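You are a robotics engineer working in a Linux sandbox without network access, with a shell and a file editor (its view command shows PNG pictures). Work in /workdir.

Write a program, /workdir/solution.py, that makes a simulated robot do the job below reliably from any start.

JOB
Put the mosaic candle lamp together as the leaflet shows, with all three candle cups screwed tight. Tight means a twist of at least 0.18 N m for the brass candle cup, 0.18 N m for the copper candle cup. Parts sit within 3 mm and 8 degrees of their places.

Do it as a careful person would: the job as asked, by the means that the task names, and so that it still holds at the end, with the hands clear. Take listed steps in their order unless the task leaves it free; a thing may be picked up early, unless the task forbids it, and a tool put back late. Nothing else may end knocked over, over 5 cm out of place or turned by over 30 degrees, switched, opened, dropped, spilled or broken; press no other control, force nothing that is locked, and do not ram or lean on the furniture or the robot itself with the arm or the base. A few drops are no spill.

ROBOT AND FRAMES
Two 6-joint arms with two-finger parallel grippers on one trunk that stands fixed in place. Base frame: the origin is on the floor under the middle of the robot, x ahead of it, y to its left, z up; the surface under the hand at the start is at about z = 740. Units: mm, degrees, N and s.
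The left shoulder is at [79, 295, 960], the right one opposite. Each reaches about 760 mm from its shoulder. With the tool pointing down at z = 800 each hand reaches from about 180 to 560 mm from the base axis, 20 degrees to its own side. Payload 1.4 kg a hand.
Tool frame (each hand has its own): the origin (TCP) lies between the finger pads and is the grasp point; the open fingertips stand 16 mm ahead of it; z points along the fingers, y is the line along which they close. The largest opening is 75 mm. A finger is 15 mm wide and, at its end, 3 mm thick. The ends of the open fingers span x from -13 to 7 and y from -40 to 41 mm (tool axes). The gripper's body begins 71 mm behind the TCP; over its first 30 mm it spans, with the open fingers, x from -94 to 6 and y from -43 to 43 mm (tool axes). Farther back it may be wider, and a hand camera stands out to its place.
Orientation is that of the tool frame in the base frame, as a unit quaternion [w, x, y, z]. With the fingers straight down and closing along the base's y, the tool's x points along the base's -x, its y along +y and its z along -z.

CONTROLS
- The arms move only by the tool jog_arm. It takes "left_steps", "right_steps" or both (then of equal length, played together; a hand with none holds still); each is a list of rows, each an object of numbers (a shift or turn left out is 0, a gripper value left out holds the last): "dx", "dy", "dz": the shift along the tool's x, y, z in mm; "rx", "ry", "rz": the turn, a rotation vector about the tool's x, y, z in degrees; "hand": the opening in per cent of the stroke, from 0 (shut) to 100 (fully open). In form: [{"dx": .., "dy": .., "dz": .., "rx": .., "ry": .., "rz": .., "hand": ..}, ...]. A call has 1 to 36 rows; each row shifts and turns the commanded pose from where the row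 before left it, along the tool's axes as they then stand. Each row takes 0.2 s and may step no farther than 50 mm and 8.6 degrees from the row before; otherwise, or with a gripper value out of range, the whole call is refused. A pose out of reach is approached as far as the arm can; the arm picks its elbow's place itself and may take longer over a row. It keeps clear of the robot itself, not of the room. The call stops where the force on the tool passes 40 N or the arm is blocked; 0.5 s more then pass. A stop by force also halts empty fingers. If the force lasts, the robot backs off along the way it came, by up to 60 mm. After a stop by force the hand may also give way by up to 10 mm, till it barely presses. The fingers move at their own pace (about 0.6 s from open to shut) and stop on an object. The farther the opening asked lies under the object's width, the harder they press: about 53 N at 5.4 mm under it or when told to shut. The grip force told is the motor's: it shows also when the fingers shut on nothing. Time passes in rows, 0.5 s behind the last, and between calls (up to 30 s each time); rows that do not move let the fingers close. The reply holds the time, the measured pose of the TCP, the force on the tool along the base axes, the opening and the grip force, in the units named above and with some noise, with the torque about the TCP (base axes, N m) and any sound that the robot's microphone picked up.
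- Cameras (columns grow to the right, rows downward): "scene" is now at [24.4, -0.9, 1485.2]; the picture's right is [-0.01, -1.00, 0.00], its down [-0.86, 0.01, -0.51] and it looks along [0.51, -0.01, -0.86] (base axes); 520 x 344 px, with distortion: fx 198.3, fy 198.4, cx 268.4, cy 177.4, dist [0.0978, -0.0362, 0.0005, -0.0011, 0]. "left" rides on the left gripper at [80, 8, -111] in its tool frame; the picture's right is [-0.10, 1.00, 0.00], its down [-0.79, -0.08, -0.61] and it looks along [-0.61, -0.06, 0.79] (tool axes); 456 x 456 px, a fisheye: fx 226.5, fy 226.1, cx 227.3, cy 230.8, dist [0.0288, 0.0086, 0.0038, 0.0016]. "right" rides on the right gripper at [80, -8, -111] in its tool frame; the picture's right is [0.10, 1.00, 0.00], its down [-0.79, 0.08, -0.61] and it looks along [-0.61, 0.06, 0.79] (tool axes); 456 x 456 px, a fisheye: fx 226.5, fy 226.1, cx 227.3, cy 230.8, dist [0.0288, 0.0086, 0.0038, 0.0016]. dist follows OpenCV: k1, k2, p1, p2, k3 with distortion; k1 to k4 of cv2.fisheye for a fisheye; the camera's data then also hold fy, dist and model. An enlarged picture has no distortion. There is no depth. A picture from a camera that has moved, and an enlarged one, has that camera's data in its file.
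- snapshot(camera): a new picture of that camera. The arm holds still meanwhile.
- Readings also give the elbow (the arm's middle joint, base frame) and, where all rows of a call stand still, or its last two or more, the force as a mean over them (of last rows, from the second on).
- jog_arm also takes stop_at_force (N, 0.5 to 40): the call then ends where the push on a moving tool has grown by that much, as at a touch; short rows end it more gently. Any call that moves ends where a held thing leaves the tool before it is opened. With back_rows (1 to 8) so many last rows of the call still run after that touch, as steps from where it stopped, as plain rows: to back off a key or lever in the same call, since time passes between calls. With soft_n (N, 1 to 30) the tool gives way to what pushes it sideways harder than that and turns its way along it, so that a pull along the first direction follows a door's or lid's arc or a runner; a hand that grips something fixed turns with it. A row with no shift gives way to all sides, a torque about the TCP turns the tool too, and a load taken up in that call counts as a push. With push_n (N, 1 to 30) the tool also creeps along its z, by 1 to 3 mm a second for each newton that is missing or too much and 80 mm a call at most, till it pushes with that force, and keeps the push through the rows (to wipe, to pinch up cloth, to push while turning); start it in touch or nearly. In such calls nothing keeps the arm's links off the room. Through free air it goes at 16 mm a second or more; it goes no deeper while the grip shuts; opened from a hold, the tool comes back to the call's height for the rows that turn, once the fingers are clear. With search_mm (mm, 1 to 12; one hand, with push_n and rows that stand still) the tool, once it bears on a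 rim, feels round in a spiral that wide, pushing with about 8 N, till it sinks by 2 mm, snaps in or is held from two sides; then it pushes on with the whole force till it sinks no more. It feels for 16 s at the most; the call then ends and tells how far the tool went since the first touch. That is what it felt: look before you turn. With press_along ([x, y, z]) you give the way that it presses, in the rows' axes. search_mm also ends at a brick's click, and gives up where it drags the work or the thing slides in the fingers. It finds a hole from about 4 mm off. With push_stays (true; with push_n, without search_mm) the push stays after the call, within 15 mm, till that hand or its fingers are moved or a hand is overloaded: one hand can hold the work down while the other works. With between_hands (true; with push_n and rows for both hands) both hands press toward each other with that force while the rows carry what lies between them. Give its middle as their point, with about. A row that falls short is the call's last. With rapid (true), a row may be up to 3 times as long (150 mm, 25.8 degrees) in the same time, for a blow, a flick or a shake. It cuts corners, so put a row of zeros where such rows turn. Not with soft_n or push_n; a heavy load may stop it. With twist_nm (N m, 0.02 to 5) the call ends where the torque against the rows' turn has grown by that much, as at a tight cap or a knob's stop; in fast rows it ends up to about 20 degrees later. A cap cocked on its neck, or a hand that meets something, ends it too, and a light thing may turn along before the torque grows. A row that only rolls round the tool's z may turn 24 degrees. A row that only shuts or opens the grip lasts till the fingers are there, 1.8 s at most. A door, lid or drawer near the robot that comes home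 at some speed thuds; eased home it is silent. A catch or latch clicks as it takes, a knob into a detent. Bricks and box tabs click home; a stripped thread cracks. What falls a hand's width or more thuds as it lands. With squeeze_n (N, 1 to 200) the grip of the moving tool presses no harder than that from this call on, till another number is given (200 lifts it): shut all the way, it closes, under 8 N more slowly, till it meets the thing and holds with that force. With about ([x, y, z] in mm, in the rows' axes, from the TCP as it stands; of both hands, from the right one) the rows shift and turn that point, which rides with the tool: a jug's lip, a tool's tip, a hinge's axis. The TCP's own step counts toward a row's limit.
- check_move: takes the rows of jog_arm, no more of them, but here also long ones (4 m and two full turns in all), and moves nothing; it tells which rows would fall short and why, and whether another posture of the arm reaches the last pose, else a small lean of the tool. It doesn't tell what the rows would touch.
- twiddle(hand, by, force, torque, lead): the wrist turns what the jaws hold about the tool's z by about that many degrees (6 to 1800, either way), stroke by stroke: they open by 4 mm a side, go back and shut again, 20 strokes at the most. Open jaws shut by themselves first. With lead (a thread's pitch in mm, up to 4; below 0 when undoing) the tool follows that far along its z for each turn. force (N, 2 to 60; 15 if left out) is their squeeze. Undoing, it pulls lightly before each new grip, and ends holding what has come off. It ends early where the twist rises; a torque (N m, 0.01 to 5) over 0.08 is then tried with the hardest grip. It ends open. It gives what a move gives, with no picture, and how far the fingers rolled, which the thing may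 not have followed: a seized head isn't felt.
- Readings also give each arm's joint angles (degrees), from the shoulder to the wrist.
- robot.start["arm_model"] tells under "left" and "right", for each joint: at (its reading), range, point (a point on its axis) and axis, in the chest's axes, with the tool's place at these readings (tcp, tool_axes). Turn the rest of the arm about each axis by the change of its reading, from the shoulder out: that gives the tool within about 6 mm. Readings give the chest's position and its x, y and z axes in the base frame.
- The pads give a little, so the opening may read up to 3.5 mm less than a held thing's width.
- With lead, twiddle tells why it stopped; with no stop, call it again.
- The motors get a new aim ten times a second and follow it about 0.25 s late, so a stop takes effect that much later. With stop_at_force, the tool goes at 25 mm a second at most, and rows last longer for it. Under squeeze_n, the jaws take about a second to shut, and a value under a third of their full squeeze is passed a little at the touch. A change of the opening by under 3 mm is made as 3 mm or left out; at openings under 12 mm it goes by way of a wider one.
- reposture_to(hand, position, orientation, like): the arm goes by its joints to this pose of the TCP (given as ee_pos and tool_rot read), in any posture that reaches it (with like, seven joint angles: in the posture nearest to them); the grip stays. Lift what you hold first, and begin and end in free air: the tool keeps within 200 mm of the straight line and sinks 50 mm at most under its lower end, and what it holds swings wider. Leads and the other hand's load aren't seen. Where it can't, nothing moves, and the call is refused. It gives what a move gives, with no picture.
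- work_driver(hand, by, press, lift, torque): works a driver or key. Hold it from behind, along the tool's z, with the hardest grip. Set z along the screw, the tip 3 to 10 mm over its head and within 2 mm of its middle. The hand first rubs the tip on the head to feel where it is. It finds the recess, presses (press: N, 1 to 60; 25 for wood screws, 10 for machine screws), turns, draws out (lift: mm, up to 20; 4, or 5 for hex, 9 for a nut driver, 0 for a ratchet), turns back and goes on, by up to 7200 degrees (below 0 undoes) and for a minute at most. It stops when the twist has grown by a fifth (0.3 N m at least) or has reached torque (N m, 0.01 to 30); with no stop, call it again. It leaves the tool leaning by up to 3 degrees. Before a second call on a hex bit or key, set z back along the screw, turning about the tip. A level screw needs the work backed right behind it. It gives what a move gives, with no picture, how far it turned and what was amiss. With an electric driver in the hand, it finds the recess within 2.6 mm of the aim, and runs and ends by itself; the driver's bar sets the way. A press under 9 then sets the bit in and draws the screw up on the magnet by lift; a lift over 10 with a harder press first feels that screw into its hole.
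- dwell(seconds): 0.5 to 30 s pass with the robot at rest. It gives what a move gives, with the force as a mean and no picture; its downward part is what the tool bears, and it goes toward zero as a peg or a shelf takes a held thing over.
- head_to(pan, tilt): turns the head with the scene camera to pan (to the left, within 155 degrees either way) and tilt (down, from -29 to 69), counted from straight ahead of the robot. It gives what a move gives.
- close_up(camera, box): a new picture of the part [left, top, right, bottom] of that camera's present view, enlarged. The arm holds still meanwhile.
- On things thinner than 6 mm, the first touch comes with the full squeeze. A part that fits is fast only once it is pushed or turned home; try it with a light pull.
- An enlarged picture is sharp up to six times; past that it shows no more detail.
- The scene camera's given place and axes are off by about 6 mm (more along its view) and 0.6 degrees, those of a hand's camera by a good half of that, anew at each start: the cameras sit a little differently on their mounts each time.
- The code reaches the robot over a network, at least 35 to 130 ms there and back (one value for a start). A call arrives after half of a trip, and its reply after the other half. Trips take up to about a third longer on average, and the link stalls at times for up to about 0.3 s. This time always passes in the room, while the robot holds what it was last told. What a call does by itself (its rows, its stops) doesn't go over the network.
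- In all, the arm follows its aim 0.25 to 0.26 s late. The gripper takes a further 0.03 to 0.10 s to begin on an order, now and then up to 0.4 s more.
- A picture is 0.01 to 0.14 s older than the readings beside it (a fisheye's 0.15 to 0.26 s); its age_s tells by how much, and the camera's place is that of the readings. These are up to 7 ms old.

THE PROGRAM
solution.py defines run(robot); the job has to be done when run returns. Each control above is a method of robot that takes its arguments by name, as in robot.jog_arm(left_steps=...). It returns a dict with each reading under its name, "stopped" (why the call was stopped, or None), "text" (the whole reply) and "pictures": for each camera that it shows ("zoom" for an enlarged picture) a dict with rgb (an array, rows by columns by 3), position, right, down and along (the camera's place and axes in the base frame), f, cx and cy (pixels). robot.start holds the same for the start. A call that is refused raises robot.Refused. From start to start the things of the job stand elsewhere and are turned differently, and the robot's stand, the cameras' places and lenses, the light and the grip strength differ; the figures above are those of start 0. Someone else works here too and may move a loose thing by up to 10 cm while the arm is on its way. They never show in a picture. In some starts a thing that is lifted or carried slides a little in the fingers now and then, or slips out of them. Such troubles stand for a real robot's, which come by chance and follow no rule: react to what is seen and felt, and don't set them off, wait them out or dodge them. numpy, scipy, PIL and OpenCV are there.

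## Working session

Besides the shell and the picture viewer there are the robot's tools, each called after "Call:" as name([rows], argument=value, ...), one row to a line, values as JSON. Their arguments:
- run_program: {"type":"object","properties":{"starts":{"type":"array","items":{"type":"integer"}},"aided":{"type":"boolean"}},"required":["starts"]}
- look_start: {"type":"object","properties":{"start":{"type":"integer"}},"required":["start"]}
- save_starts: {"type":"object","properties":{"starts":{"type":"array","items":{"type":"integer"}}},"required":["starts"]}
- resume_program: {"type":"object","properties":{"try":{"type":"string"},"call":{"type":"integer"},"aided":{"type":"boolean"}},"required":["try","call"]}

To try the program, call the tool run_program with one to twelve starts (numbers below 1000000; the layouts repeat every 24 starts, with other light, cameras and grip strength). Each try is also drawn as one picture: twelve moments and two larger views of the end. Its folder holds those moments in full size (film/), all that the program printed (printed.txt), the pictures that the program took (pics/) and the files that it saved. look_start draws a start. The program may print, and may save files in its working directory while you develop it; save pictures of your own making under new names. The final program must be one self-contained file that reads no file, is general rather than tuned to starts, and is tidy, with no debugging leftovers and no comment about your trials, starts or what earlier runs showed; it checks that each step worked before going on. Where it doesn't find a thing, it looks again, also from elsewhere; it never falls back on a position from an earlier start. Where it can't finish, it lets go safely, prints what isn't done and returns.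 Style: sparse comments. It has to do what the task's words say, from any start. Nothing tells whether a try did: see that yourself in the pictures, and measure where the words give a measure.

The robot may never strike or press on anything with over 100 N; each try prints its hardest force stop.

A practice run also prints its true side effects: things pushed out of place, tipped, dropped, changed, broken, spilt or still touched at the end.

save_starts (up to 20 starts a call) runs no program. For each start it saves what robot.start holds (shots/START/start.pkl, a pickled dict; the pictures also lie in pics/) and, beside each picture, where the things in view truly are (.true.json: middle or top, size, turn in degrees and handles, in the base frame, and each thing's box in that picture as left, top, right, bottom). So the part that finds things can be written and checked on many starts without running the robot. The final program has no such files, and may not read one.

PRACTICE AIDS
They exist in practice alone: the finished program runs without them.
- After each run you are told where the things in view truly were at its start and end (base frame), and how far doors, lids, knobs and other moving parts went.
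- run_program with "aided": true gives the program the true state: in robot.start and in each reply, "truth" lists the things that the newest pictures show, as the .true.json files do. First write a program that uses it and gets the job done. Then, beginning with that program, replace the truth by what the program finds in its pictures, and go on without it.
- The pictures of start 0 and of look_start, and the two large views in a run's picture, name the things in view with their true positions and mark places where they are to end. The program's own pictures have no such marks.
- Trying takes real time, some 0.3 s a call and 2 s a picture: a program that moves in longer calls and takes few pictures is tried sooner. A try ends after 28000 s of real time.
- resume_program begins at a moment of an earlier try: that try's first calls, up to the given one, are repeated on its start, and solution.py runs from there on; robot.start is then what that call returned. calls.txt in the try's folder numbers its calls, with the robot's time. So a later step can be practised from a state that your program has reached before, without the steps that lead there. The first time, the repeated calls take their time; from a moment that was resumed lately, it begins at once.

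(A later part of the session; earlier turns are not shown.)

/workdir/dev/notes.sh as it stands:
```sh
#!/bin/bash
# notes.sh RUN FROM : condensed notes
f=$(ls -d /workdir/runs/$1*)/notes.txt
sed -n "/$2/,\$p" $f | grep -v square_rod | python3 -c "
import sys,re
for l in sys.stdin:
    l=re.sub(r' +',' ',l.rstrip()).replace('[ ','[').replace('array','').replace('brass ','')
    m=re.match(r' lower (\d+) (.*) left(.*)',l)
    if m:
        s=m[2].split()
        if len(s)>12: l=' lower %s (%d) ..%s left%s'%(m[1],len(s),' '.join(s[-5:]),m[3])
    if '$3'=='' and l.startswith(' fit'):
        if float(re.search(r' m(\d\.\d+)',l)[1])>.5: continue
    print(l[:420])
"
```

```bash
cd /workdir; cat src/70_plan.py
```

```text
# ---------------------------------------------------------------- choosing grips and places

NEVER = 1e3
TRAIL = 150.0  # a towed bar swings about a point this far behind the hand
TURNS = spin(2, rad(np.arange(0, 360, 10.0)))
TURNS_LYING = rad([-110, -50, 0, 50, 110, 180])
# The leaflet's steps: part, colour, side of the lamp, height of its seat, height of what it has to pass over.
STEPS = [("bell", "brass", 0, 32, 173), ("ball", "painted", 0, 58, 173), ("bar", "brass", 0, 102, 173), ("column", "brass", 0, 114, 173),
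         ("pan", "brass", 1, 114, 127), ("pan", "brass", -1, 114, 127), ("pan", "brass", 0, 159, 173),
         ("cup", "brass", 1, 117, 127), ("cup", "brass", -1, 117, 127), ("cup", "copper", 0, 162, 173),
         ("candle", "white", 1, 133, 151), ("candle", "white", -1, 133, 151), ("candle", "white", 0, 178, 196),
         ("shade", "blue", 1, 117, 181), ("shade", "blue", -1, 117, 181), ("shade", "red", 0, 162, 226)]
# Per kind: height on the part, the point along the finger that meets it, and the width there.
HOLDS = {
    "foot": [(60, 0, 8), (90, 0, 8), (104, 0, 8)],
    "bell": [(5, 11, 43)],
    "ball": [(22, 0, 50), (24, 10, 50)],
    "bar": [(6, 11, 32)],
    "column": [(22, 0, 28), (40, 9, 28)],
    "pan": [(7, 11, 59.5)],
    "cup": [(22, 8, 27)],
    "candle": [(32, 9, 18), (35, 12, 18)],
    "shade": [(39, 0, 60), (76, 9, 45)],
}
# Tilts of the hand with which a part may go onto the lamp: least, best, most.
FITTING_TILT = {"bell": (-30, -22, -15), "ball": (-30, -20, -10), "bar": (-15, -5, 0), "column": (-10, 5, 30), "pan": (-15, 0, 35),
                "candle": (-15, 0, 42), "shade": (-10, 10, 60)}


class Grip:
    """A way of holding a part: T is the tool's pose in the part's frame."""

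    def __init__(self, T, width, cost=0.0, fitting=NEVER, spare=14):
        self.T, self.width, self.cost, self.fitting = T, width, cost, fitting
        self.opening = min(width + spare, STROKE)


class Move:
    """One carrying of a part: hold is the tool's pose on the part, place the tool's pose at the end,
    goal the part's."""

    def __init__(self, cost, arm, grip, hold, place, goal, final=False):
        self.cost, self.arm, self.grip, self.hold, self.place, self.goal, self.final = cost, arm, grip, hold, place, goal, final


def pinch(height, tilt, depth, middle=1):
    return up(height) @ aimed(0, rad(tilt)) @ pose([-middle, 0, -depth])


def off_floor(T, floor=2):
    return up(max(0, floor - (apply(T, FINGER_SPHERES[:, :3])[:, 2] - FINGER_SPHERES[:, 3]).min())) @ T


def grips(kind):
    out = [Grip(pinch(27, 0, 0, 0), 28, 0, 0)] if kind == "cup" else []
    low, best, high = FITTING_TILT.get(kind, (0, 0, -1))
    for k, (height, depth, width) in enumerate(HOLDS[kind]):
        for tilt in {best, -30, -15, 0, 15, 30, 42, 50, 56, 61, 66, 72}:
            fitting = abs(tilt - best) / 25 if k == 0 and low <= tilt <= high else NEVER
            out.append(Grip(off_floor(pinch(height, tilt, depth)), width, k + abs(tilt) / 100, fitting))
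    return out


def lying_grips(kind):
    if kind in ("bar", "pan"):
        return []
    height, _, width = HOLDS[kind][0]
    depth, length = 12 if kind == "candle" else 8, HEIGHT[kind]
    out = [Grip(pinch(height, way * tilt, depth), width, abs(tilt - 90) / 200, spare=20)
           for tilt in (140, 125, 110, 90, 70, 55, 48, 44, 40) for way in (1, -1)]
    out += [Grip(pinch(length / 2 + way * (length / 2 - 8), tilt - way * 90, 11), width, 2, spare=26) for tilt in (46, 52, 55, 58) for way in (1, -1)]
    if kind == "cup":
        ends = up(length / 2) @ spin(1, -np.pi / 2)
        out += [Grip(ends @ spin(2, turn) @ pinch(0, tilt, depth), length, 1.5) for tilt in (0, 25, 45, 54) for turn in rad([-90, 90])]
    return out


def towing_grips():
    """Grips on the bar's +x end: by the disc, or else by the stud."""
    end = pose([ARM_REACH, 0, 0])
    return [Grip(end @ spin(2, rad(turn + flip)) @ off_floor(pinch(6, tilt, 11)), 32, abs(turn) / 60)
            for turn in (-30, -15, 0, 15, 30) for flip in (0, 180) for tilt in (15, 30, 42, 50)] + [
        Grip(end @ turn @ off_floor(pinch(19, tilt, 11), 14), 8, 2) for turn in TURNS[::2] for tilt in (30, 42, 50, 56)]


def likenesses(kind, T):
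    """Poses that a part at T may be taken to have, and what each costs."""
    if kind == "bar":
        return T @ TURNS[::18], np.zeros(2)
    if abs(T[2, 2]) > .9:
        return T @ TURNS, np.abs(wrap(np.arange(0, 360, 10), 90)) / 30 * (kind == "foot")
    return T @ spin(2, heading(T[2, :2])) @ TURNS[::18], np.zeros(2)


def effort(arm, tools, opening, rows, lifts, care=1):
    """Cost of having the tool at each of these poses and at these heights above them."""
    cost, hand = np.full(len(tools), NEVER), hand_spheres(opening)
    poses = up(np.array(lifts, float))[:, None] @ tools
    ok = np.flatnonzero(joints(arm.side, poses)[1].min(0) > -12)
    ok = ok[over_table(carried(hand, tools[ok])) > 1] if len(ok) else ok
    if len(ok):
        q, room = arm.solve(poses[:, ok])
        room = room.min(0)
        ok, q, room = ok[room > 0], q[:, room > 0], room[room > 0]
    if len(ok):
        S = np.concatenate([carried(hand, poses[:, ok].reshape(-1, 4, 4)), forearm(arm.side, q.reshape(-1, 6))], 1)
        clear = clearance(S, np.vstack([rows, parked(-arm.side)]), 16).reshape(len(lifts), -1).min(0)
        cost[ok] = np.where(clear > 0, care * 25 / (np.minimum(room, 30) + 3) + 12 / (clear.clip(0) + 2), NEVER)
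    return cost


def lifts_for(kind):
    return np.linspace(0, 140 if kind == "foot" else 100, 4)


def across(T):
    """The foot's pose, counted so that its x is the one of its four directions that runs most nearly left."""
    return T @ spin(2, np.pi / 2 + wrap(heading(T[:3, 0]), np.pi / 2) - heading(T[:3, 0]))


def lamp_room(T):
    """The floor space that the finished lamp takes."""
    return np.array([(*T[:2, 3], heading(across(T)[:3, 0]), a, 0, r, TABLE, 1000) for a, r in ((0, 76), (ARM_REACH, 36))])


def lamp_blocks(T):
    return np.vstack([blocks("foot", T, 5)] + [blocks(kind, across(T) @ pose([side * ARM_REACH, 0, z]), 5) for kind, _, side, z, _ in STEPS])


def awkwardness(T):
    return ((T[0, 3] - 288) / 25) ** 2 + (T[1, 3] / 40) ** 2 + (deg(wrap(heading(T[:3, 0]), np.pi / 2)) / 22) ** 2


def hand_space(tools):
    """Blocks round a hand at these poses, to keep other things out of."""
    return np.array([(*apply(T, X)[:2], 0, 0, 0, r, TABLE, 1000) for T in tools for X, r in (([0, 0, 0], 35), ([-44, 0, -90], 65), ([86, 0, -120], 25))])


class Planner:
    """Knows what is where, and finds ways through it."""

    def __init__(self, rig):
        self.rig, self.things, self.walls, self.foot, self.site = rig, [], [], None, None

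    def loose(self):
        return [thing for thing in self.things if thing.carrier is None and not thing.fitted]

    def lamp(self):
        return [thing for thing in self.things if thing.fitted]

    def rows(self, skip=(), close=()):
        rows = [ROBOT_BODY] + [[(*T[:2, 3], heading(T[:3, 0]), *shape.high[:2], 12, TABLE, TABLE + shape.high[2])] for shape, T in self.walls]
        rows += [blocks(thing.kind, thing.T, 1 if thing in close else 5) for thing in self.things
                 if thing not in skip and not isinstance(thing.carrier, Arm)]
        return np.vstack(rows)

    def touched(self, S, things):
        return [thing for thing in things if clearance(S, blocks(thing.kind, thing.T, 5), 10).min() < 4]

    def ways(self, thing):
        return grips(thing.kind) + ([] if thing.T[2, 2] > .9 and thing.carrier is None else lying_grips(thing.kind))

    def holds(self, kind, T, ways, rows, wanted=True, entry=None, askew=(0,)):
        """Per arm and grip, the cost of holding a part at T and the best tool pose for it."""
        rows = np.vstack([rows, blocks(kind, T, 1)])
        lifts = np.linspace(0, entry, 5) if entry else lifts_for(kind)
        poses, extra = likenesses(kind, T)
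        extra, turns = np.add.outer(np.abs(askew) / 4, extra).ravel(), spin(2, rad(askew))[:, None]
        costs, best = np.full((2, len(ways)), NEVER), np.zeros((2, len(ways), 4, 4))
        for a, g in np.argwhere(np.broadcast_to(wanted, costs.shape)):
            tools = poses @ ways[g].T
            pads = pose(apply(tools, [[0, 0, 9]])[:, 0])
            tools = (pads @ turns @ inv(pads) @ tools).reshape(-1, 4, 4)
            cost = effort(self.rig.arms[a], tools, ways[g].opening, rows, lifts, 2 if entry else 1) + extra
            costs[a, g], best[a, g] = cost.min(), tools[cost.argmin()]
        return costs, best

    def spots(self, thing, keep_out):
        """Free places for a part, well within reach and spread out."""
        turns = TURNS[:18:3] if thing.kind == "bar" else TURNS[:1]
        grid = np.stack(np.meshgrid(np.arange(240, 570, 20), np.arange(-460, 470, 20), TABLE), -1).reshape(-1, 3)
        poses = (pose(grid)[:, None] @ turns).reshape(-1, 4, 4)
        room = clearance(carried(SKIN[thing.kind], poses), np.vstack([self.rows([thing]), lamp_room(self.site), *keep_out]), 60)
        away = norm(np.abs(poses[:, :2, 3]) - [340, 230], axis=1)
        out = []
        for k in np.argsort(away / 5 - room):
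            if room[k] > 14 and all(norm(poses[k, :2, 3] - T[:2, 3]) > 65 for T in out):
                out.append(poses[k])
        out = out[:26]
        for pitch in PITCHES[thing.kind][::-1] if thing.T[2, 2] < .9 else ():
            if pitch % 180:
                out += [T @ spin(2, heading(shoulder(np.sign(T[1, 3])) - T[:3, 3]) + turn) @ resting(thing.kind, pitch)
                        for T in out[:5] for turn in TURNS_LYING]
        return out

    def carry(self, thing, target=None, entry=None, keep_out=()):
        """The next move that brings a part to the target on the lamp, maybe by way of the table.
        Without a target the part is only got out of the way."""
        kind, ways, rows, moves = thing.kind, self.ways(thing), self.rows([thing]), []
        if thing.carrier is None:
            straight = self.holds(kind, thing.T, ways, rows)
            skew = self.holds(kind, thing.T, ways, rows, askew=(0, -10, 10, -20, 20)) if abs(thing.T[2, 2]) < .9 else straight
        else:
            ways.append(Grip(inv(thing.seat), thing.carrier.gap + 2))
            costs = np.full((2, len(ways)), NEVER)
            costs[self.rig.arms.index(thing.carrier), -1] = 0
            straight = skew = costs, np.broadcast_to(thing.carrier.tool, costs.shape + (4, 4))
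        toll, last = np.array([(grip.cost + 4, grip.fitting) for grip in ways]).T

        def offer(costs, places, goal, final=False):
            here, picks = straight if goal[2, 2] > .9 else skew
            a, g = np.unravel_index((here + costs).argmin(), costs.shape)
            moves.append(Move((here + costs)[a, g], self.rig.arms[a], ways[g], inv(thing.T) @ picks[a, g], places[a, g], goal, final))

        if target is None:
            rows = np.vstack([rows, lamp_blocks(self.site)])
        else:
            fits, places = self.holds(kind, target, ways, self.rows([thing], self.lamp()), last < NEVER, entry)
            last = last + fits
            offer(toll + last, places, target, True)
        spots = [] if skew[0].min() >= NEVER or moves and moves[0].cost < last.min() + 13 else self.spots(thing, keep_out)
        if spots:
            wanted = ((skew[0] < NEVER) | (last < NEVER)).any(0) | (thing.T[2, 2] < .9)
            there, places = map(np.array, zip(*[self.holds(kind, T, ways, rows, wanted) for T in spots]))
            finish = (there + toll + last).min((1, 2)) + [NEVER * (T[2, 2] < .9) for T in spots]
            legs = (there[:, None] + there + toll).min((2, 3))
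            for _ in range(2):
                finish = np.minimum(finish, (legs + finish).min(1))
            for k, T in enumerate(spots):
                offer(there[k] + toll + min(finish[k], 200 if thing.carrier else NEVER), places[k], T)
        best = min(moves, key=lambda move: move.cost, default=None)
        return best if best and best.cost < NEVER else None

    def crowding(self, thing):
        """The fewest neighbours that keep the hands from a part, and the space that has to be cleared."""
        others, ways = [other for other in self.loose() if other is not thing], self.ways(thing)
        costs, tools = self.holds(thing.kind, thing.T, ways, self.rows(self.loose()), askew=(0, -20, 20) if abs(thing.T[2, 2]) < .9 else (0,))
        options = []
        for a, g in np.argwhere(costs < NEVER):
            found = self.touched(carried(hand_spheres(ways[g].opening), up(lifts_for(thing.kind)) @ tools[a, g]), others)
            options.append((costs[a, g] + 4 * len(found), found, hand_space([tools[a, g]])))
        return min(options, key=lambda option: option[0], default=(0, [], None))[1:]

    def trapped(self):
        """Parts that could not be reached any more once the lamp stands."""
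        rows = np.vstack([self.rows(self.things), lamp_blocks(self.site)])
        return [thing for thing in self.loose() if norm((thing.T - self.site)[:2, 3]) < 240 and thing.kind != "bar"
                and self.holds(thing.kind, thing.T, self.ways(thing), rows)[0].min() > 6]

    def drag(self, thing, ways, paths, costs):
        """The best way to slide a part along one of the paths, the things in its way, and the space it needs."""
        kind, loose, lifts = thing.kind, [other for other in self.loose() if other is not thing], lifts_for(thing.kind)
        fixed, start = self.rows([thing, *loose]), paths[0][0]
        poses, extra = likenesses(kind, start) if kind == "foot" else (start[None], 0)
        starts = []
        for arm, grip in itertools.product(self.rig.arms, ways):
            cost = effort(arm, poses @ grip.T, grip.opening, np.vstack([fixed, blocks(kind, start)]), lifts) + extra + grip.cost
            starts += [(cost[k], arm, grip, inv(start) @ poses[k] @ grip.T) for k in np.argsort(cost)[:3] if cost[k] < NEVER]
        starts = sorted(starts, key=lambda each: each[0])[:14]
        spaces = [np.vstack([blocks(kind, T)[0] + [0, 0, 0, 0, 0, 9 * (kind == "bar"), 0, 0] for T in path]
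                            + ([lamp_room(path[-1])] if kind == "foot" else [])) for path in paths]
        skins = [carried(SKIN[other.kind], other.T[None]) for other in loose]
        blockers = [{other for other, S in zip(loose, skins) if clearance(S, space, 30)[0] < 16} for space in spaces]
        best = (NEVER, None, [], None)
        for k in np.argsort([cost + 4 * len(found) for cost, found in zip(costs, blockers)]) if starts else ():
            if costs[k] + 4 * len(blockers[k]) + starts[0][0] + 2 > best[0]:
                break
            clear = clearance(carried(SKIN[kind], paths[k]), fixed)
            for cost, arm, grip, hold in starts if clear.min() >= min(5, clear[0]) else ():
                tools = paths[k] @ hold
                cost += costs[k] + effort(arm, tools[-1:], grip.opening, fixed, lifts)[0]
                if cost < best[0] and effort(arm, tools[1:-1:2], grip.width, fixed, [0]).max() < NEVER:
                    S = carried(hand_spheres(grip.opening), np.vstack([tools, up(lifts) @ tools[0], up(lifts) @ tools[-1]]))
                    found = blockers[k] | set(self.touched(S, loose))
                    if cost + 4 * len(found) < best[0]:
                        move = Move(cost, arm, grip, inv(thing.T) @ tools[0], tools[1:], paths[k][-1] @ inv(start) @ thing.T)
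                        best = (cost + 4 * len(found), move, [other for other in loose if other in found], np.vstack([spaces[k], hand_space(tools)]))
        return best

    def drag_foot(self):
        """Plans to slide the foot to where both arms can work on the lamp from above."""
        T = self.foot.T
        goals = [pose([x, y, TABLE]) @ spin(2, heading(T[:3, 0]) + rad(turn))
                 for x in (270, 290, 310, 330) for y in range(-60, 61, 30) for turn in range(-45, 46, 15)]
        paths = [between(T, goal, np.linspace(0, 1, 12)) for goal in goals]
        return self.drag(self.foot, grips("foot"), paths, [awkwardness(goal) for goal in goals])[1:]

    def drag_bar(self, bar):
        """Plans to tow the bar by one end to where a hand can get at its middle."""
        ways, plans = grips("bar"), []
        holds = np.array([turn @ grip.T for grip in ways for turn in TURNS[::18]])
        tolls = np.repeat([5 * (grip.fitting >= NEVER) + grip.cost for grip in ways], 2)
        for start in bar.T @ TURNS[::18]:
            paths, costs = [], []
            for angle, length in itertools.product(rad(np.arange(-105, 106, 15)), range(60, 330, 40)):
                pulled = np.linspace(0, length, 12)
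                turned = angle - 2 * np.arctan(np.tan(angle / 2) * np.exp(-pulled / TRAIL))
                path = start @ pose(np.outer(pulled, [np.cos(angle), np.sin(angle), 0]) + EX * ARM_REACH) @ spin(2, turned) @ pose(-EX * ARM_REACH)
                tools = up(np.array([[0], [100]])) @ path[-1] @ holds
                room = np.max([joints(arm.side, tools)[1].min(0) for arm in self.rig.arms], 0)
                cost = np.where(room > 8, 25 / room.clip(8, 30) + tolls, NEVER).min()
                if cost < NEVER and clearance(carried(SKIN["bar"], path[-1:]), lamp_room(self.site))[0] > 15:
                    paths.append(path)
                    costs.append(cost + length / 100)
            plans += [self.drag(bar, towing_grips(), paths, costs)] if paths else []
        return min(plans, key=lambda plan: plan[0], default=(0, None, [], None))[1:]

    def route(self, arm, goal, opening):
        """Joint angles through which the arm gets to the goal, well over everything on the table."""
        rows = np.vstack([self.rows(), parked(-arm.side), (500, 0, 0, 900, 900, 0, TABLE, TABLE + (80 if self.things else 175))])
        spheres = hand_spheres(opening)
        if arm.load:
            spheres = np.vstack([spheres, carried(SKIN[arm.load.kind], arm.load.seat)])

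        def clear(a, b):
            q = np.linspace(a, b, int(deg(np.abs(b - a).max()) / 2.5) + 2)
            tools = true_tool(arm.side, q, arm.errors)
            return clearance(np.concatenate([carried(spheres, tools), forearm(arm.side, q)], 1), rows, 16).min()

        folds = [rad([0, -back, back * fold, 0, 0, 0]) for back in (5, 10, 17, 25, 35, 50) for fold in (0, .6, 1.2)]
        ends = []
        for q in (arm.q, goal):
            raised, room = arm.solve(pose([[out, 0, z] for z in (0, 30, 70) for out in (0, 40)][1:]) @ true_tool(arm.side, q, arm.errors))
            least = min(clear(q, q) - 1.5, 12)
            vias = [via for via in (*(q + folds), *raised[room > 0]) if (via > Q_LOW).all() and clear(q, via) >= least]
            ends.append([(0, q, least)] + [(norm(via - q), via, 12) for via in vias])
        pairs = sorted(itertools.product(*ends), key=lambda pair: pair[0][0] + pair[1][0])
        for floor in (6, 0):
            for (_, a, least_a), (_, b, least_b) in pairs:
                if clear(a, b) >= max(min(least_a, least_b), floor):
                    return [a, b, goal]
        raise Trouble(f"no free way for the {arm.name} arm")
```

Call:
resume_program(try="020_start3", call=506, aided=true)

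```text
start 3: the program crashed; ended at 709 s after 14 calls; force stops 0; side effects: candle cup0 is still touched; picture: runs/022_start3/film.png
truly, at the start (base frame, mm): lamp foot middle [365.0, 64.0, 826.0], turned -66.0 degrees; brass bell middle [394.0, -120.0, 753.0], turned 3.0 degrees; painted ball middle [577.0, 135.0, 762.0], turned -16.0 degrees; arm bar middle [420.0, 420.0, 752.0], turned 169.0 degrees; brass column middle [503.0, -72.0, 762.0], turned -124.0 degrees; drip pan middle [550.0, 303.0, 746.0], turned -149.0 degrees; short candle middle [649.0, -326.0, 761.0], turned -90.0 degrees; blue mosaic shade middle [686.0, -25.0, 780.0], turned 2.0 degrees; drip pan middle [447.0, 292.0, 746.0], turned 169.0 degrees; short candle middle [445.0, -370.0, 761.0], turned -3.0 degrees; blue mosaic shade middle [511.0, -233.0, 780.0], turned -2.0 degrees; drip pan middle [643.0, 308.0, 746.0], turned 176.0 degrees; short candle middle [495.0, 27.0, 761.0], turned -115.0 degrees; red mosaic shade middle [273.0, -326.0, 780.0], turned -57.0 degrees; brass candle cup middle [634.0, 45.0, 754.0], turned 88.0 degrees; brass candle cup middle [474.0, -143.0, 754.0], turned -166.0 degrees
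truly, at the end (base frame, mm): lamp foot middle [287.0, 5.0, 826.0], turned -96.0 degrees; brass bell middle [286.0, 5.0, 785.0], turned 17.0 degrees; painted ball middle [287.0, 4.0, 820.0], turned -50.0 degrees; arm bar middle [287.0, 5.0, 854.0], turned 85.0 degrees; drip pan middle [286.0, 5.0, 905.0], turned 156.0 degrees; short candle middle [649.0, -326.0, 761.0], turned -90.0 degrees; blue mosaic shade middle [686.0, -25.0, 780.0], turned 2.0 degrees; drip pan middle [278.0, -90.0, 860.0], turned 104.0 degrees; short candle middle [445.0, -370.0, 761.0], turned -3.0 degrees; blue mosaic shade middle [511.0, -233.0, 780.0], turned -2.0 degrees; drip pan middle [295.0, 99.0, 860.0], turned 11.0 degrees; short candle middle [495.0, 27.0, 761.0], turned -115.0 degrees; red mosaic shade middle [273.0, -326.0, 780.0], turned -57.0 degrees; brass candle cup middle [635.0, 47.0, 754.0], turned 58.0 degrees; brass candle cup middle [474.0, -143.0, 754.0], turned -166.0 degrees; copper candle cup middle [377.0, -426.0, 754.0], turned -59.0 degrees
Traceback (most recent call last):
  File "solution.py", line 11, in run
    thing,move,place=job.attempt(get,tries=3);arm=move.arm
                     ~~~~~~~~~~~^^^^^^^^^^^^^
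  File "/tmp/all_src.py", line 1853, in attempt
    return task(*arguments)
  File "solution.py", line 9, in get
    move=job.fetch(thing,job.bar.T@job.seat_for(side,z),top-z+22)
  File "/tmp/all_src.py", line 1750, in fetch
    self.pick(thing, move)
    ~~~~~~~~~^^^^^^^^^^^^^
  File "/tmp/all_src.py", line 1659, in pick
    arm, seen = move.arm, self.take(thing, move)
                          ~~~~~~~~~^^^^^^^^^^^^^
  File "/workdir/dev/trace_.py", line 6, in g
    r=f(self,*a,**k);after(self,r,*a,**k);return r
                     ~~~~~^^^^^^^^^^^^^^^
  File "/workdir/dev/trace_.py", line 44, in <lambda>
    wrap_method(Hands,'take',lambda s,r,t,m:say('  took','gap',m.arm.gap,'truth',truth_of(t)))
                                                                                 ~~~~~~~~^^^
  File "/workdir/dev/trace_.py", line 35, in truth_of
    tr=[t for t in STATE['tap'].truth or [] if kind_of(t['name'])==thing.kind]
                                               ~~~~~~~^^^^^^^^^^^
  File "/workdir/dev/lib.py", line 6, in kind_of
    def kind_of(n): return [k for k in ('pan','ball','bell','column','cup','candle','shade','foot','bar') if k in n][0]
                           ~~~~~~~~~~~~~~~~~~~~~~~~~~~~~~~~~~~~~~~~~~~~~~~~~~~~~~~~~~~~~~~~~~~~~~~~~~~~~~~~~~~~~~~~~^^^
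IndexError: list index out of range
```

```bash
cd /workdir; cat dev/lib.py dev/exp.py; dev/notes.sh 022 TAKE all; cat runs/022_start3/calls.txt | tail -16 | cut -c1-200; ls runs/022_start3/fits
```

```text
import glob,pickle,os,sys
_src=''.join(open(f).read() for f in sorted(glob.glob('/workdir/src/*.py')))
open('/tmp/all_src.py','w').write(_src)
exec(compile(_src,'/tmp/all_src.py','exec'))
np.set_printoptions(precision=2,suppress=True,linewidth=170)
def kind_of(n): return [k for k in ('pan','ball','bell','column','cup','candle','shade','foot','bar') if k in n][0]
def tool_of(r,h):
    w,x,y,z=r[h+'_tool_rot'];return pose(r[h+'_ee_pos'],Rotation.from_quat([x,y,z,w]).as_matrix())
def true_pose(t):
    k=kind_of(t['name']);T=pose([*t['centre'][:2],740.])@spin(2,rad(t['yaw']))
    return T
def draw(v,bodies,others=(),sc=2,im=None,col=(255,0,255)):
    if im is None: im=cv2.resize(v.rgb,None,fx=sc,fy=sc,interpolation=cv2.INTER_CUBIC)
    E=outline(v,bodies,others)
    for u in v.project(E[:,:3]): cv2.circle(im,tuple(np.round(((u+.5)*sc-.5)*16).astype(int)),16,col,-1,cv2.LINE_AA,4)
    return im
def moved(M,B): return [(s,M@T) for s,T in B]
def crop(im,u,n=640):
    x=int(np.clip(u[0]-n/2,0,max(0,im.shape[1]-n)));y=int(np.clip(u[1]-n/2,0,max(0,im.shape[0]-n)));return im[y:y+n,x:x+n]
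def save(ims,f='/tmp/a.png',cols=3):
    h=max(i.shape[0] for i in ims);w=max(i.shape[1] for i in ims);W=np.zeros((h*((len(ims)+cols-1)//cols),w*min(cols,len(ims)),3),np.uint8)
    for k,i in enumerate(ims): W[k//cols*h:k//cols*h+i.shape[0],k%cols*w:k%cols*w+i.shape[1]]=i
    cv2.imwrite(f,W[...,::-1])
def load(run): return pickle.load(open(glob.glob(f'/workdir/runs/{run}*/log.pkl')[0],'rb'))
from lib import *
import json,time
class Tap:
    def __init__(s,robot): s.robot=robot;s.times=[];s.t0=time.time();s.start=robot.start;s.Refused=robot.Refused;s.log=[('start',{},robot.start)];s.truth=robot.start.get('truth')
    def __getattr__(s,n):
        def f(**k):
            t0=time.time();r=getattr(s.robot,n)(**k);s.times.append((n,time.time()-t0));s.log.append((n,k,r));s.truth=r.get('truth') or s.truth
            if r.get('stopped'): say('   STOP',len(s.log)-1,n,r['stopped'])
            return r
        return f
    def save(s): say('TIMES total %.0f cpu %.0f'%(time.time()-s.t0,time.process_time()),{n:(sum(m==n for m,t in s.times),round(sum(t for m,t in s.times if m==n))) for n in dict(s.times)});pickle.dump(s.log,open('log.pkl','wb'))
def say(*a):
    with open('notes.txt','a') as f: print(*a,file=f)
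def things_from_truth(rig,truth):
    out=[]
    for t in truth:
        k=kind_of(t['name']);seat=HERE;x=[*t['centre'][:2],rad(t['yaw'])]
        if k=='cup': seat=up(13.5)@spin(1,rad(88))@up(-17)
        th=Thing(rig.belief,k,t['name'].split()[0],x,seat,(.6,.6,.02));out.append(th)
    return out
def tw(v): return np.r_[v[:3],deg(v[3:])].round(2)
def show(name,views,bodies,M=HERE,others=()):
    save([draw(v,moved(M,bodies),others,sc=1.5) for v in views],name+'.png')
def freeze(rig,th,name='state'):
    tap=rig.robot;rig.robot=None;pickle.dump((rig,th),open(name+'.pkl','wb'));rig.robot=tap;say('FROZEN',name,'at call',len(tap.log)-1)
def thaw(tap,path):
    rig,th=pickle.load(open(path,'rb'));rig.robot=tap;return rig,th
class X:
    def __init__(s,rig,th): s.rig,s.th,s.b,s.tap=rig,th,rig.belief,rig.robot
    def near(s,kind,p=(0,0)): return min([t for t in s.th if t.kind==kind],key=lambda t:norm(t.T[:2,3]-p))
    def look(s,arm,t,name,search=0,bodies=None,pts=None,pivot=None,learn=True):
        v=arm.close_up(t.corners(search+4) if pts is None else pts);B=bodies or t.bodies
        oth=[x for o in s.th if o is not t and (bodies is None or o.carrier is not t) for x in o.bodies]
        f=sight(s.b,[v],t,B,t.middle if pivot is None else pivot,oth,search);show(name,[v],B,f.M,oth)
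        say('look',name,'%.2f'%f.match,tw(f.lesson[2]),'sd',tw(np.sqrt(np.diag(f.cov))))
        if f.match>.4 and learn: s.b.learn(*f.lesson)
        return f
    def held(s,arm,t,name,sd=(2,2,2,.03,.03,.03)):
        v=arm.close_up(t.corners(5));f=Fit([v],t.bodies,t.middle,sd,4);show(name,[v],t.bodies,f.M);say('held',name,'%.2f'%f.match,tw(twist(f.M,t.middle)))
        if f.match>.4: t.seat=inv(arm.tool)@f.M@t.T
    def go(s,arm,T):
        q,room=arm.solve(T);assert room>1,(room,deg(q));arm.sweep([q])
    def truth(s,k): return [(t['centre'],t['yaw'],t['tilt']) for t in s.tap.truth if k in t['name']]
    def state(s,arm,T,tag=''): say(tag,'miss',tw(twist(arm.tool@inv(T),T[:3,3])),'F',arm.reading('wrist_force'),arm.reading('ft_torque'),'gap',arm.gap)
TAKE 506 cup [636. 45. 753.] left -6/53 > -40/53 [392. 292. 753.] w 34.0 cost 34
 fit 0508_1_facing_right cup m0.91 n 185 s8 [-1.34 0.64 -0.03 -0.49 0.03 -4.68]
 fit 0508_2_facing_right cup m0.38 n 227 s8 [-2.13 0.85 0.42 -1.07 0.06 -3.99]
 fit 0509_3_look cup m0.93 n 173 s10 [-1.27 0.58 -0.07 -0.06 0. -4.43]
 fit 0513_4_look cup m0.83 n 311 s7 [-0.79 2.82 -0.79 0.15 0.02 1.03]
 fit 0516_5_look cup m0.86 n 309 s6 [0.35 1.73 0.43 0.14 0.02 0.44]
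 lower 519 4.0/3.5 4.0/3.1 2.0/1.2 left -0.1 miss [0.57 0.85 -0.07 -0.13 -0.16 0.19] F [0.4, 0.1, 1.6]
TIMES total 21 cpu 7 {'jog_arm': (9, 11), 'close_up': (4, 3), 'snapshot': (1, 1)}
505 688.7 s jog_arm
506 688.8 s close_up
507 697.8 s jog_arm
508 697.9 s close_up
509 698.2 s close_up
510 698.4 s snapshot
511 700.2 s jog_arm
512 701.2 s jog_arm
513 701.3 s close_up
514 702.6 s jog_arm
515 703.6 s jog_arm
516 703.9 s close_up
517 705.2 s jog_arm
518 706.4 s jog_arm
519 707.6 s jog_arm
520 709.2 s jog_arm
0508_1_facing_right.jpg
0508_2_facing_right.jpg
0509_3_look.jpg
0513_4_look.jpg
0516_5_look.jpg
```

```bash
cd /workdir; sed -i "s/if k in n\]\[0\]/if k in n and 'leaflet' not in n].__add__([None])[0]/" dev/lib.py; ls runs/022_start3/film | tail -3; python3 dev/mont.py /tmp/a.png 2 700 runs/022_start3/fits/0516_5_look.jpg runs/022_start3/film/$(ls runs/022_start3/film | tail -1); cat dev/mont.py
```

```text
09_709s.png
10_709s.png
11_709s.png
import sys,glob,os
from PIL import Image,ImageDraw
def mont(files,out='/tmp/a.png',cols=4,size=456):
    rows=(len(files)+cols-1)//cols
    W=Image.new('RGB',(cols*size,rows*size))
    for k,f in enumerate(files):
        i=Image.open(f).convert('RGB');sc=size/max(i.size);i=i.resize((int(i.size[0]*sc),int(i.size[1]*sc)),Image.LANCZOS)
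        ImageDraw.Draw(i).text((3,3),os.path.basename(f),fill=(255,255,0))
        W.paste(i,((k%cols)*size,(k//cols)*size))
    W.save(out)
if __name__=='__main__':
    mont(sys.argv[4:],sys.argv[1],int(sys.argv[2]),int(sys.argv[3]))
```

View /tmp/a.png

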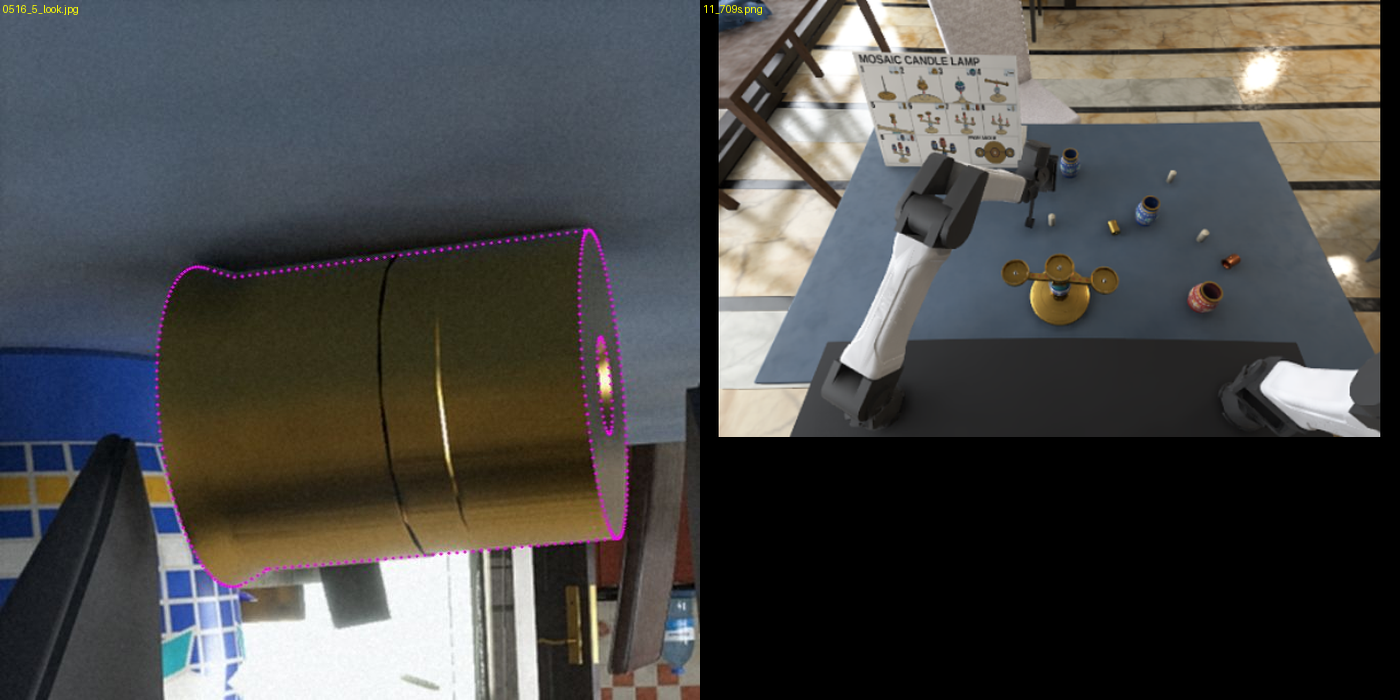

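Call:
resume_program(try="020_start3", call=506, aided=true)

```text
start 3: the program ran to its end; ended at 970 s after 109 calls; force stops 0; side effects: candle cup0 is still touched; candle pan2 is still touched; picture: runs/023_start3/film.png
truly, at the start (base frame, mm): lamp foot middle [365.0, 64.0, 826.0], turned -66.0 degrees; brass bell middle [394.0, -120.0, 753.0], turned 3.0 degrees; painted ball middle [577.0, 135.0, 762.0], turned -16.0 degrees; arm bar middle [420.0, 420.0, 752.0], turned 169.0 degrees; brass column middle [503.0, -72.0, 762.0], turned -124.0 degrees; drip pan middle [550.0, 303.0, 746.0], turned -149.0 degrees; short candle middle [649.0, -326.0, 761.0], turned -90.0 degrees; blue mosaic shade middle [686.0, -25.0, 780.0], turned 2.0 degrees; drip pan middle [447.0, 292.0, 746.0], turned 169.0 degrees; short candle middle [445.0, -370.0, 761.0], turned -3.0 degrees; blue mosaic shade middle [511.0, -233.0, 780.0], turned -2.0 degrees; drip pan middle [643.0, 308.0, 746.0], turned 176.0 degrees; short candle middle [495.0, 27.0, 761.0], turned -115.0 degrees; red mosaic shade middle [273.0, -326.0, 780.0], turned -57.0 degrees; brass candle cup middle [634.0, 45.0, 754.0], turned 88.0 degrees; brass candle cup middle [474.0, -143.0, 754.0], turned -166.0 degrees
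truly, at the end (base frame, mm): lamp foot middle [273.0, -12.0, 826.0], turned -67.0 degrees; brass bell middle [273.0, -12.0, 785.0], turned 45.0 degrees; painted ball middle [274.0, -12.0, 820.0], turned -22.0 degrees; arm bar middle [274.0, -12.0, 855.0], turned 111.0 degrees; brass column middle [274.0, -12.0, 877.0], turned -33.0 degrees; drip pan middle [274.0, -12.0, 906.0], turned -152.0 degrees; short candle middle [649.0, -326.0, 761.0], turned -90.0 degrees; blue mosaic shade middle [686.0, -25.0, 780.0], turned 2.0 degrees; drip pan middle [307.0, -101.0, 861.0], turned 131.0 degrees; short candle middle [445.0, -370.0, 761.0], turned -3.0 degrees; blue mosaic shade middle [511.0, -233.0, 780.0], turned -2.0 degrees; drip pan middle [240.0, 78.0, 861.0], turned -81.0 degrees; short candle middle [495.0, 27.0, 761.0], turned -115.0 degrees; red mosaic shade middle [273.0, -326.0, 780.0], turned -57.0 degrees; brass candle cup middle [240.0, 77.0, 876.0], turned -58.0 degrees; brass candle cup middle [474.0, -143.0, 754.0], turned -166.0 degrees
```

```bash
cd /workdir; dev/notes.sh 023 TAKE
```

```text
TAKE 506 cup [636. 45. 753.] left -6/53 > -40/53 [392. 292. 753.] w 34.0 cost 34
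 fit 0508_2_facing_right cup m0.37 n 227 s8 [-2.08 0.76 0.44 -1.04 0.06 -3.93]
 lower 520 4.0/2.3 4.0/4.7 2.3/3.0 left -0.7 miss [-0.76 0.21 -0.75 0.07 0.3 -0.03] F [-2.3, 1.4, 1.0]
 took gap 33.7 truth (([-0.4, -0.5, 0.6]), 20.0, 88)
 seat True gap 33.7 mid [0.97 -0.15 6.75] lean 89.1
 seat True gap 33.7 mid [1.5 1.92 6.75] lean 86.4
 seat True gap 33.7 mid [1.4 1.31 6.61] lean 88.5
 lower 537 3.0/3.2 3.0/2.3 3.0/2.9 3.0/2.5 3.0/2.5 3.0/1.1 3.0/-0.0 -4.6/-0.7 left 5.7 miss [0.94 0.04 5.7 0.17 0.12 0.02] F [0.5, 0.3, -1.6]
 set cup truth (([1.5, -4.7, 0.6]), -30.0, 85)
TAKE 540 cup [384. 279. 753.] left 50/44 > 90/-43 [340. 220. 740.] w 27 cost 20
 fit 0542_11_facing_right cup m0.33 n 215 s8 [-0.44 -6.16 0.53 0. 0. -2.37]
 fit 0546_13_look cup m0.49 n 334 s6 [-0.09 -2.45 1.22 -0.05 0.04 -0.19]
 lower 553 4.0/4.8 2.9/2.5 left 0.4 miss [-0.58 0.22 0.43 -0.02 0.33 -0.02] F [-1.3, 0.4, 1.4]
 took gap 26.1 truth (([2.4, -1.4, -0.4]), -31.0, 85)
 seat True gap 26.1 mid [-3.38 -0.69 13.64] lean 86.7
 seat True gap 26.1 mid [-2.19 -0.31 14.66] lean 1.4
 seat True gap 26.1 mid [-2.2 -0.62 14.73] lean 0.6
 lower 569 3.0/3.7 3.0/3.4 3.0/3.9 3.0/1.8 3.0/0.3 -3.4/-0.5 left 8.0 miss [0.33 -1.91 7.98 -0.8 0.09 0.1 ] F [-1.5, 0.5, -0.2]
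 set cup truth (([0.7, -1.8, 0. ]), 68.0, 0)
TAKE 572 cup [340. 218. 757.] left 30/0 > 64/0 [299. 97. 857.] w 28 cost 12
 lower 585 4.0/2.4 4.0/3.6 2.0/1.8 left -0.8 miss [-0.06 -0.73 -0.83 0.08 -0.22 -0.1 ] F [0.4, -0.1, 1.0]
 took gap 26.1 truth (([0.7, -1.5, 0. ]), 68.0, 0)
 seat True gap 26.1 mid [0.12 -0.37 8.98] lean 0.2
 seat True gap 26.1 mid [0.83 -0.76 8.86] lean 0.4
 seat True gap 26.1 mid [0.75 -0.72 9.15] lean 0.1
 lower 609 (13) ..2.0/1.7 2.0/0.9 2.0/2.6 2.0/1.6 2.0/1.4 left 0.2 miss [-1.25 0.79 0.15 0.24 0.32 -0.03] F [0.1, 2.6, 6.0]
CHECKPOINT cup call 609
 STOP 104 twiddle the force on the tool changed by as much as was asked; the commanded pose is now the measured one
time: 894.5
left_ee_pos: [290.9, 114.2, 881.8]
left_tool_rot: [-0.007, 0.216, 0.976, 0.028]
left_wrist_force: [-2.5, 2.0, -0.6]
left_ft_torque: [-0.01, 0.04, 0.03]
left_finger_gap: 47.2
left_grip_force: 0.1
left_joint angles: [38.2, 20.3, 0.0, 103.6, 58.2, 92.5, 13.3]
left_elbow: [148.0, 231.1, 1207.9]
right_ee_pos: [239.2, -462.1, 1042.2]
right_tool_rot: [0.121, 0.402, 0.907, -0.043]
right_wrist_force: [-0.6, 1.1, -0.5]
right_ft_torque: [-0.01, 0.0, -0.03]
right_finger_gap: 41.9
right_grip_force: 0.0
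right_joint angles: [-43.0, -8.9, 0.0, 97.8, 76.4, 90.1, 4.9]
right_elbow: [45.1, -286.1, 1221.0]
chest position: [-0.1, -0.1, 959.9]
chest axes: [[1.0, 0.0, 0.0], [0.0, 1.0, 0.0], [0.0, 0.0, 1.0]]
head pan, tilt: [0.1, 58.0]
stopped: the force on the tool changed by as much as was asked; the commanded pose is now the measured one
fingers rolled: 560.0
strokes: 4 [-8.64 5.43 -0.46 3.43 -1.57 -88.26]
 LAMP [286.0, 13.0, 826.0] -94.0 0 [('bell', -1.0, 0.0, 45.0, 0), ('ball', 0.0, -1.0, 80.0, 0), ('bar', 0.0, 0.0, 115.0, 1), ('pan', 0.0, 0.0, 166.0, 1), ('pan', -3.0, -96.0, 121.0, 1), ('pan', 2.0, 95.0, 121.0, 4), ('cup', 2.0, 95.0, 137.0, 1)]
 STOP 106 twiddle the grip shut on nothing
['time: 968.1', 'fingers rolled: 122.0', 'strokes: 4', 'stopped: the grip shut on nothing'] [-51.74 -30.64 -3.28 -0.54 1.27 132.29]
 LAMP [273.0, -12.0, 826.0] -67.0 0 [('bell', 0.0, 0.0, 45.0, 0), ('ball', 1.0, 0.0, 80.0, 0), ('bar', 1.0, 0.0, 114.0, 0), ('column', 1.0, 0.0, 136.0, 0), ('pan', 1.0, 0.0, 165.0, 0), ('pan', 36.0, -89.0, 120.0, 0), ('pan', -34.0, 89.0, 121.0, 2), ('cup', -34.0, 88.0, 136.0, 0)]
 STOP 108 twiddle the jaws are shut, and hold nothing
['time: 970.3', 'fingers rolled: 0.0', 'strokes: 0', 'stopped: the jaws are shut, and hold nothing'] [-52.27 -30.57 -3.22 -1.39 2.08 132.03]
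 LAMP [273.0, -12.0, 826.0] -67.0 0 [('bell', 0.0, 0.0, 45.0, 0), ('ball', 1.0, 0.0, 80.0, 0), ('bar', 1.0, 0.0, 115.0, 0), ('column', 1.0, 0.0, 137.0, 0), ('pan', 1.0, 0.0, 166.0, 0), ('pan', 34.0, -89.0, 121.0, 0), ('pan', -33.0, 90.0, 121.0, 3), ('cup', -33.0, 89.0, 136.0, 0)]
TIMES total 417 cpu 18 {'jog_arm': (74, 99), 'close_up': (27, 22), 'snapshot': (5, 5), 'twiddle': (3, 275)}
```

```bash
cd /workdir; tail -9 runs/023_start3/calls.txt; ls runs/023_start3/pics | tail -12; ls runs/023_start3/fits | tail -5; python3 dev/mont.py /tmp/a.png 3 520 $(ls runs/023_start3/fits/* | tail -2) $(ls runs/023_start3/pics/*.png | tail -3) runs/023_start3/film/$(ls runs/023_start3/film | tail -1)
```

```text
607 817.1 s jog_arm
608 818.3 s jog_arm
609 819.5 s jog_arm
610 894.5 s twiddle
611 894.6 s close_up
612 968.1 s twiddle
613 968.2 s close_up
614 970.3 s twiddle
615 970.4 s close_up
644_zoom.json
644_zoom.png
648_zoom.json
648_zoom.png
649_zoom.json
649_zoom.png
666_zoom.json
666_zoom.png
669_zoom.json
669_zoom.png
671_zoom.json
671_zoom.png
0588_22_<genexpr>.jpg
0590_23_<genexpr>.jpg
0591_24_look.jpg
0595_25_look.jpg
0596_26_<genexpr>.jpg
```

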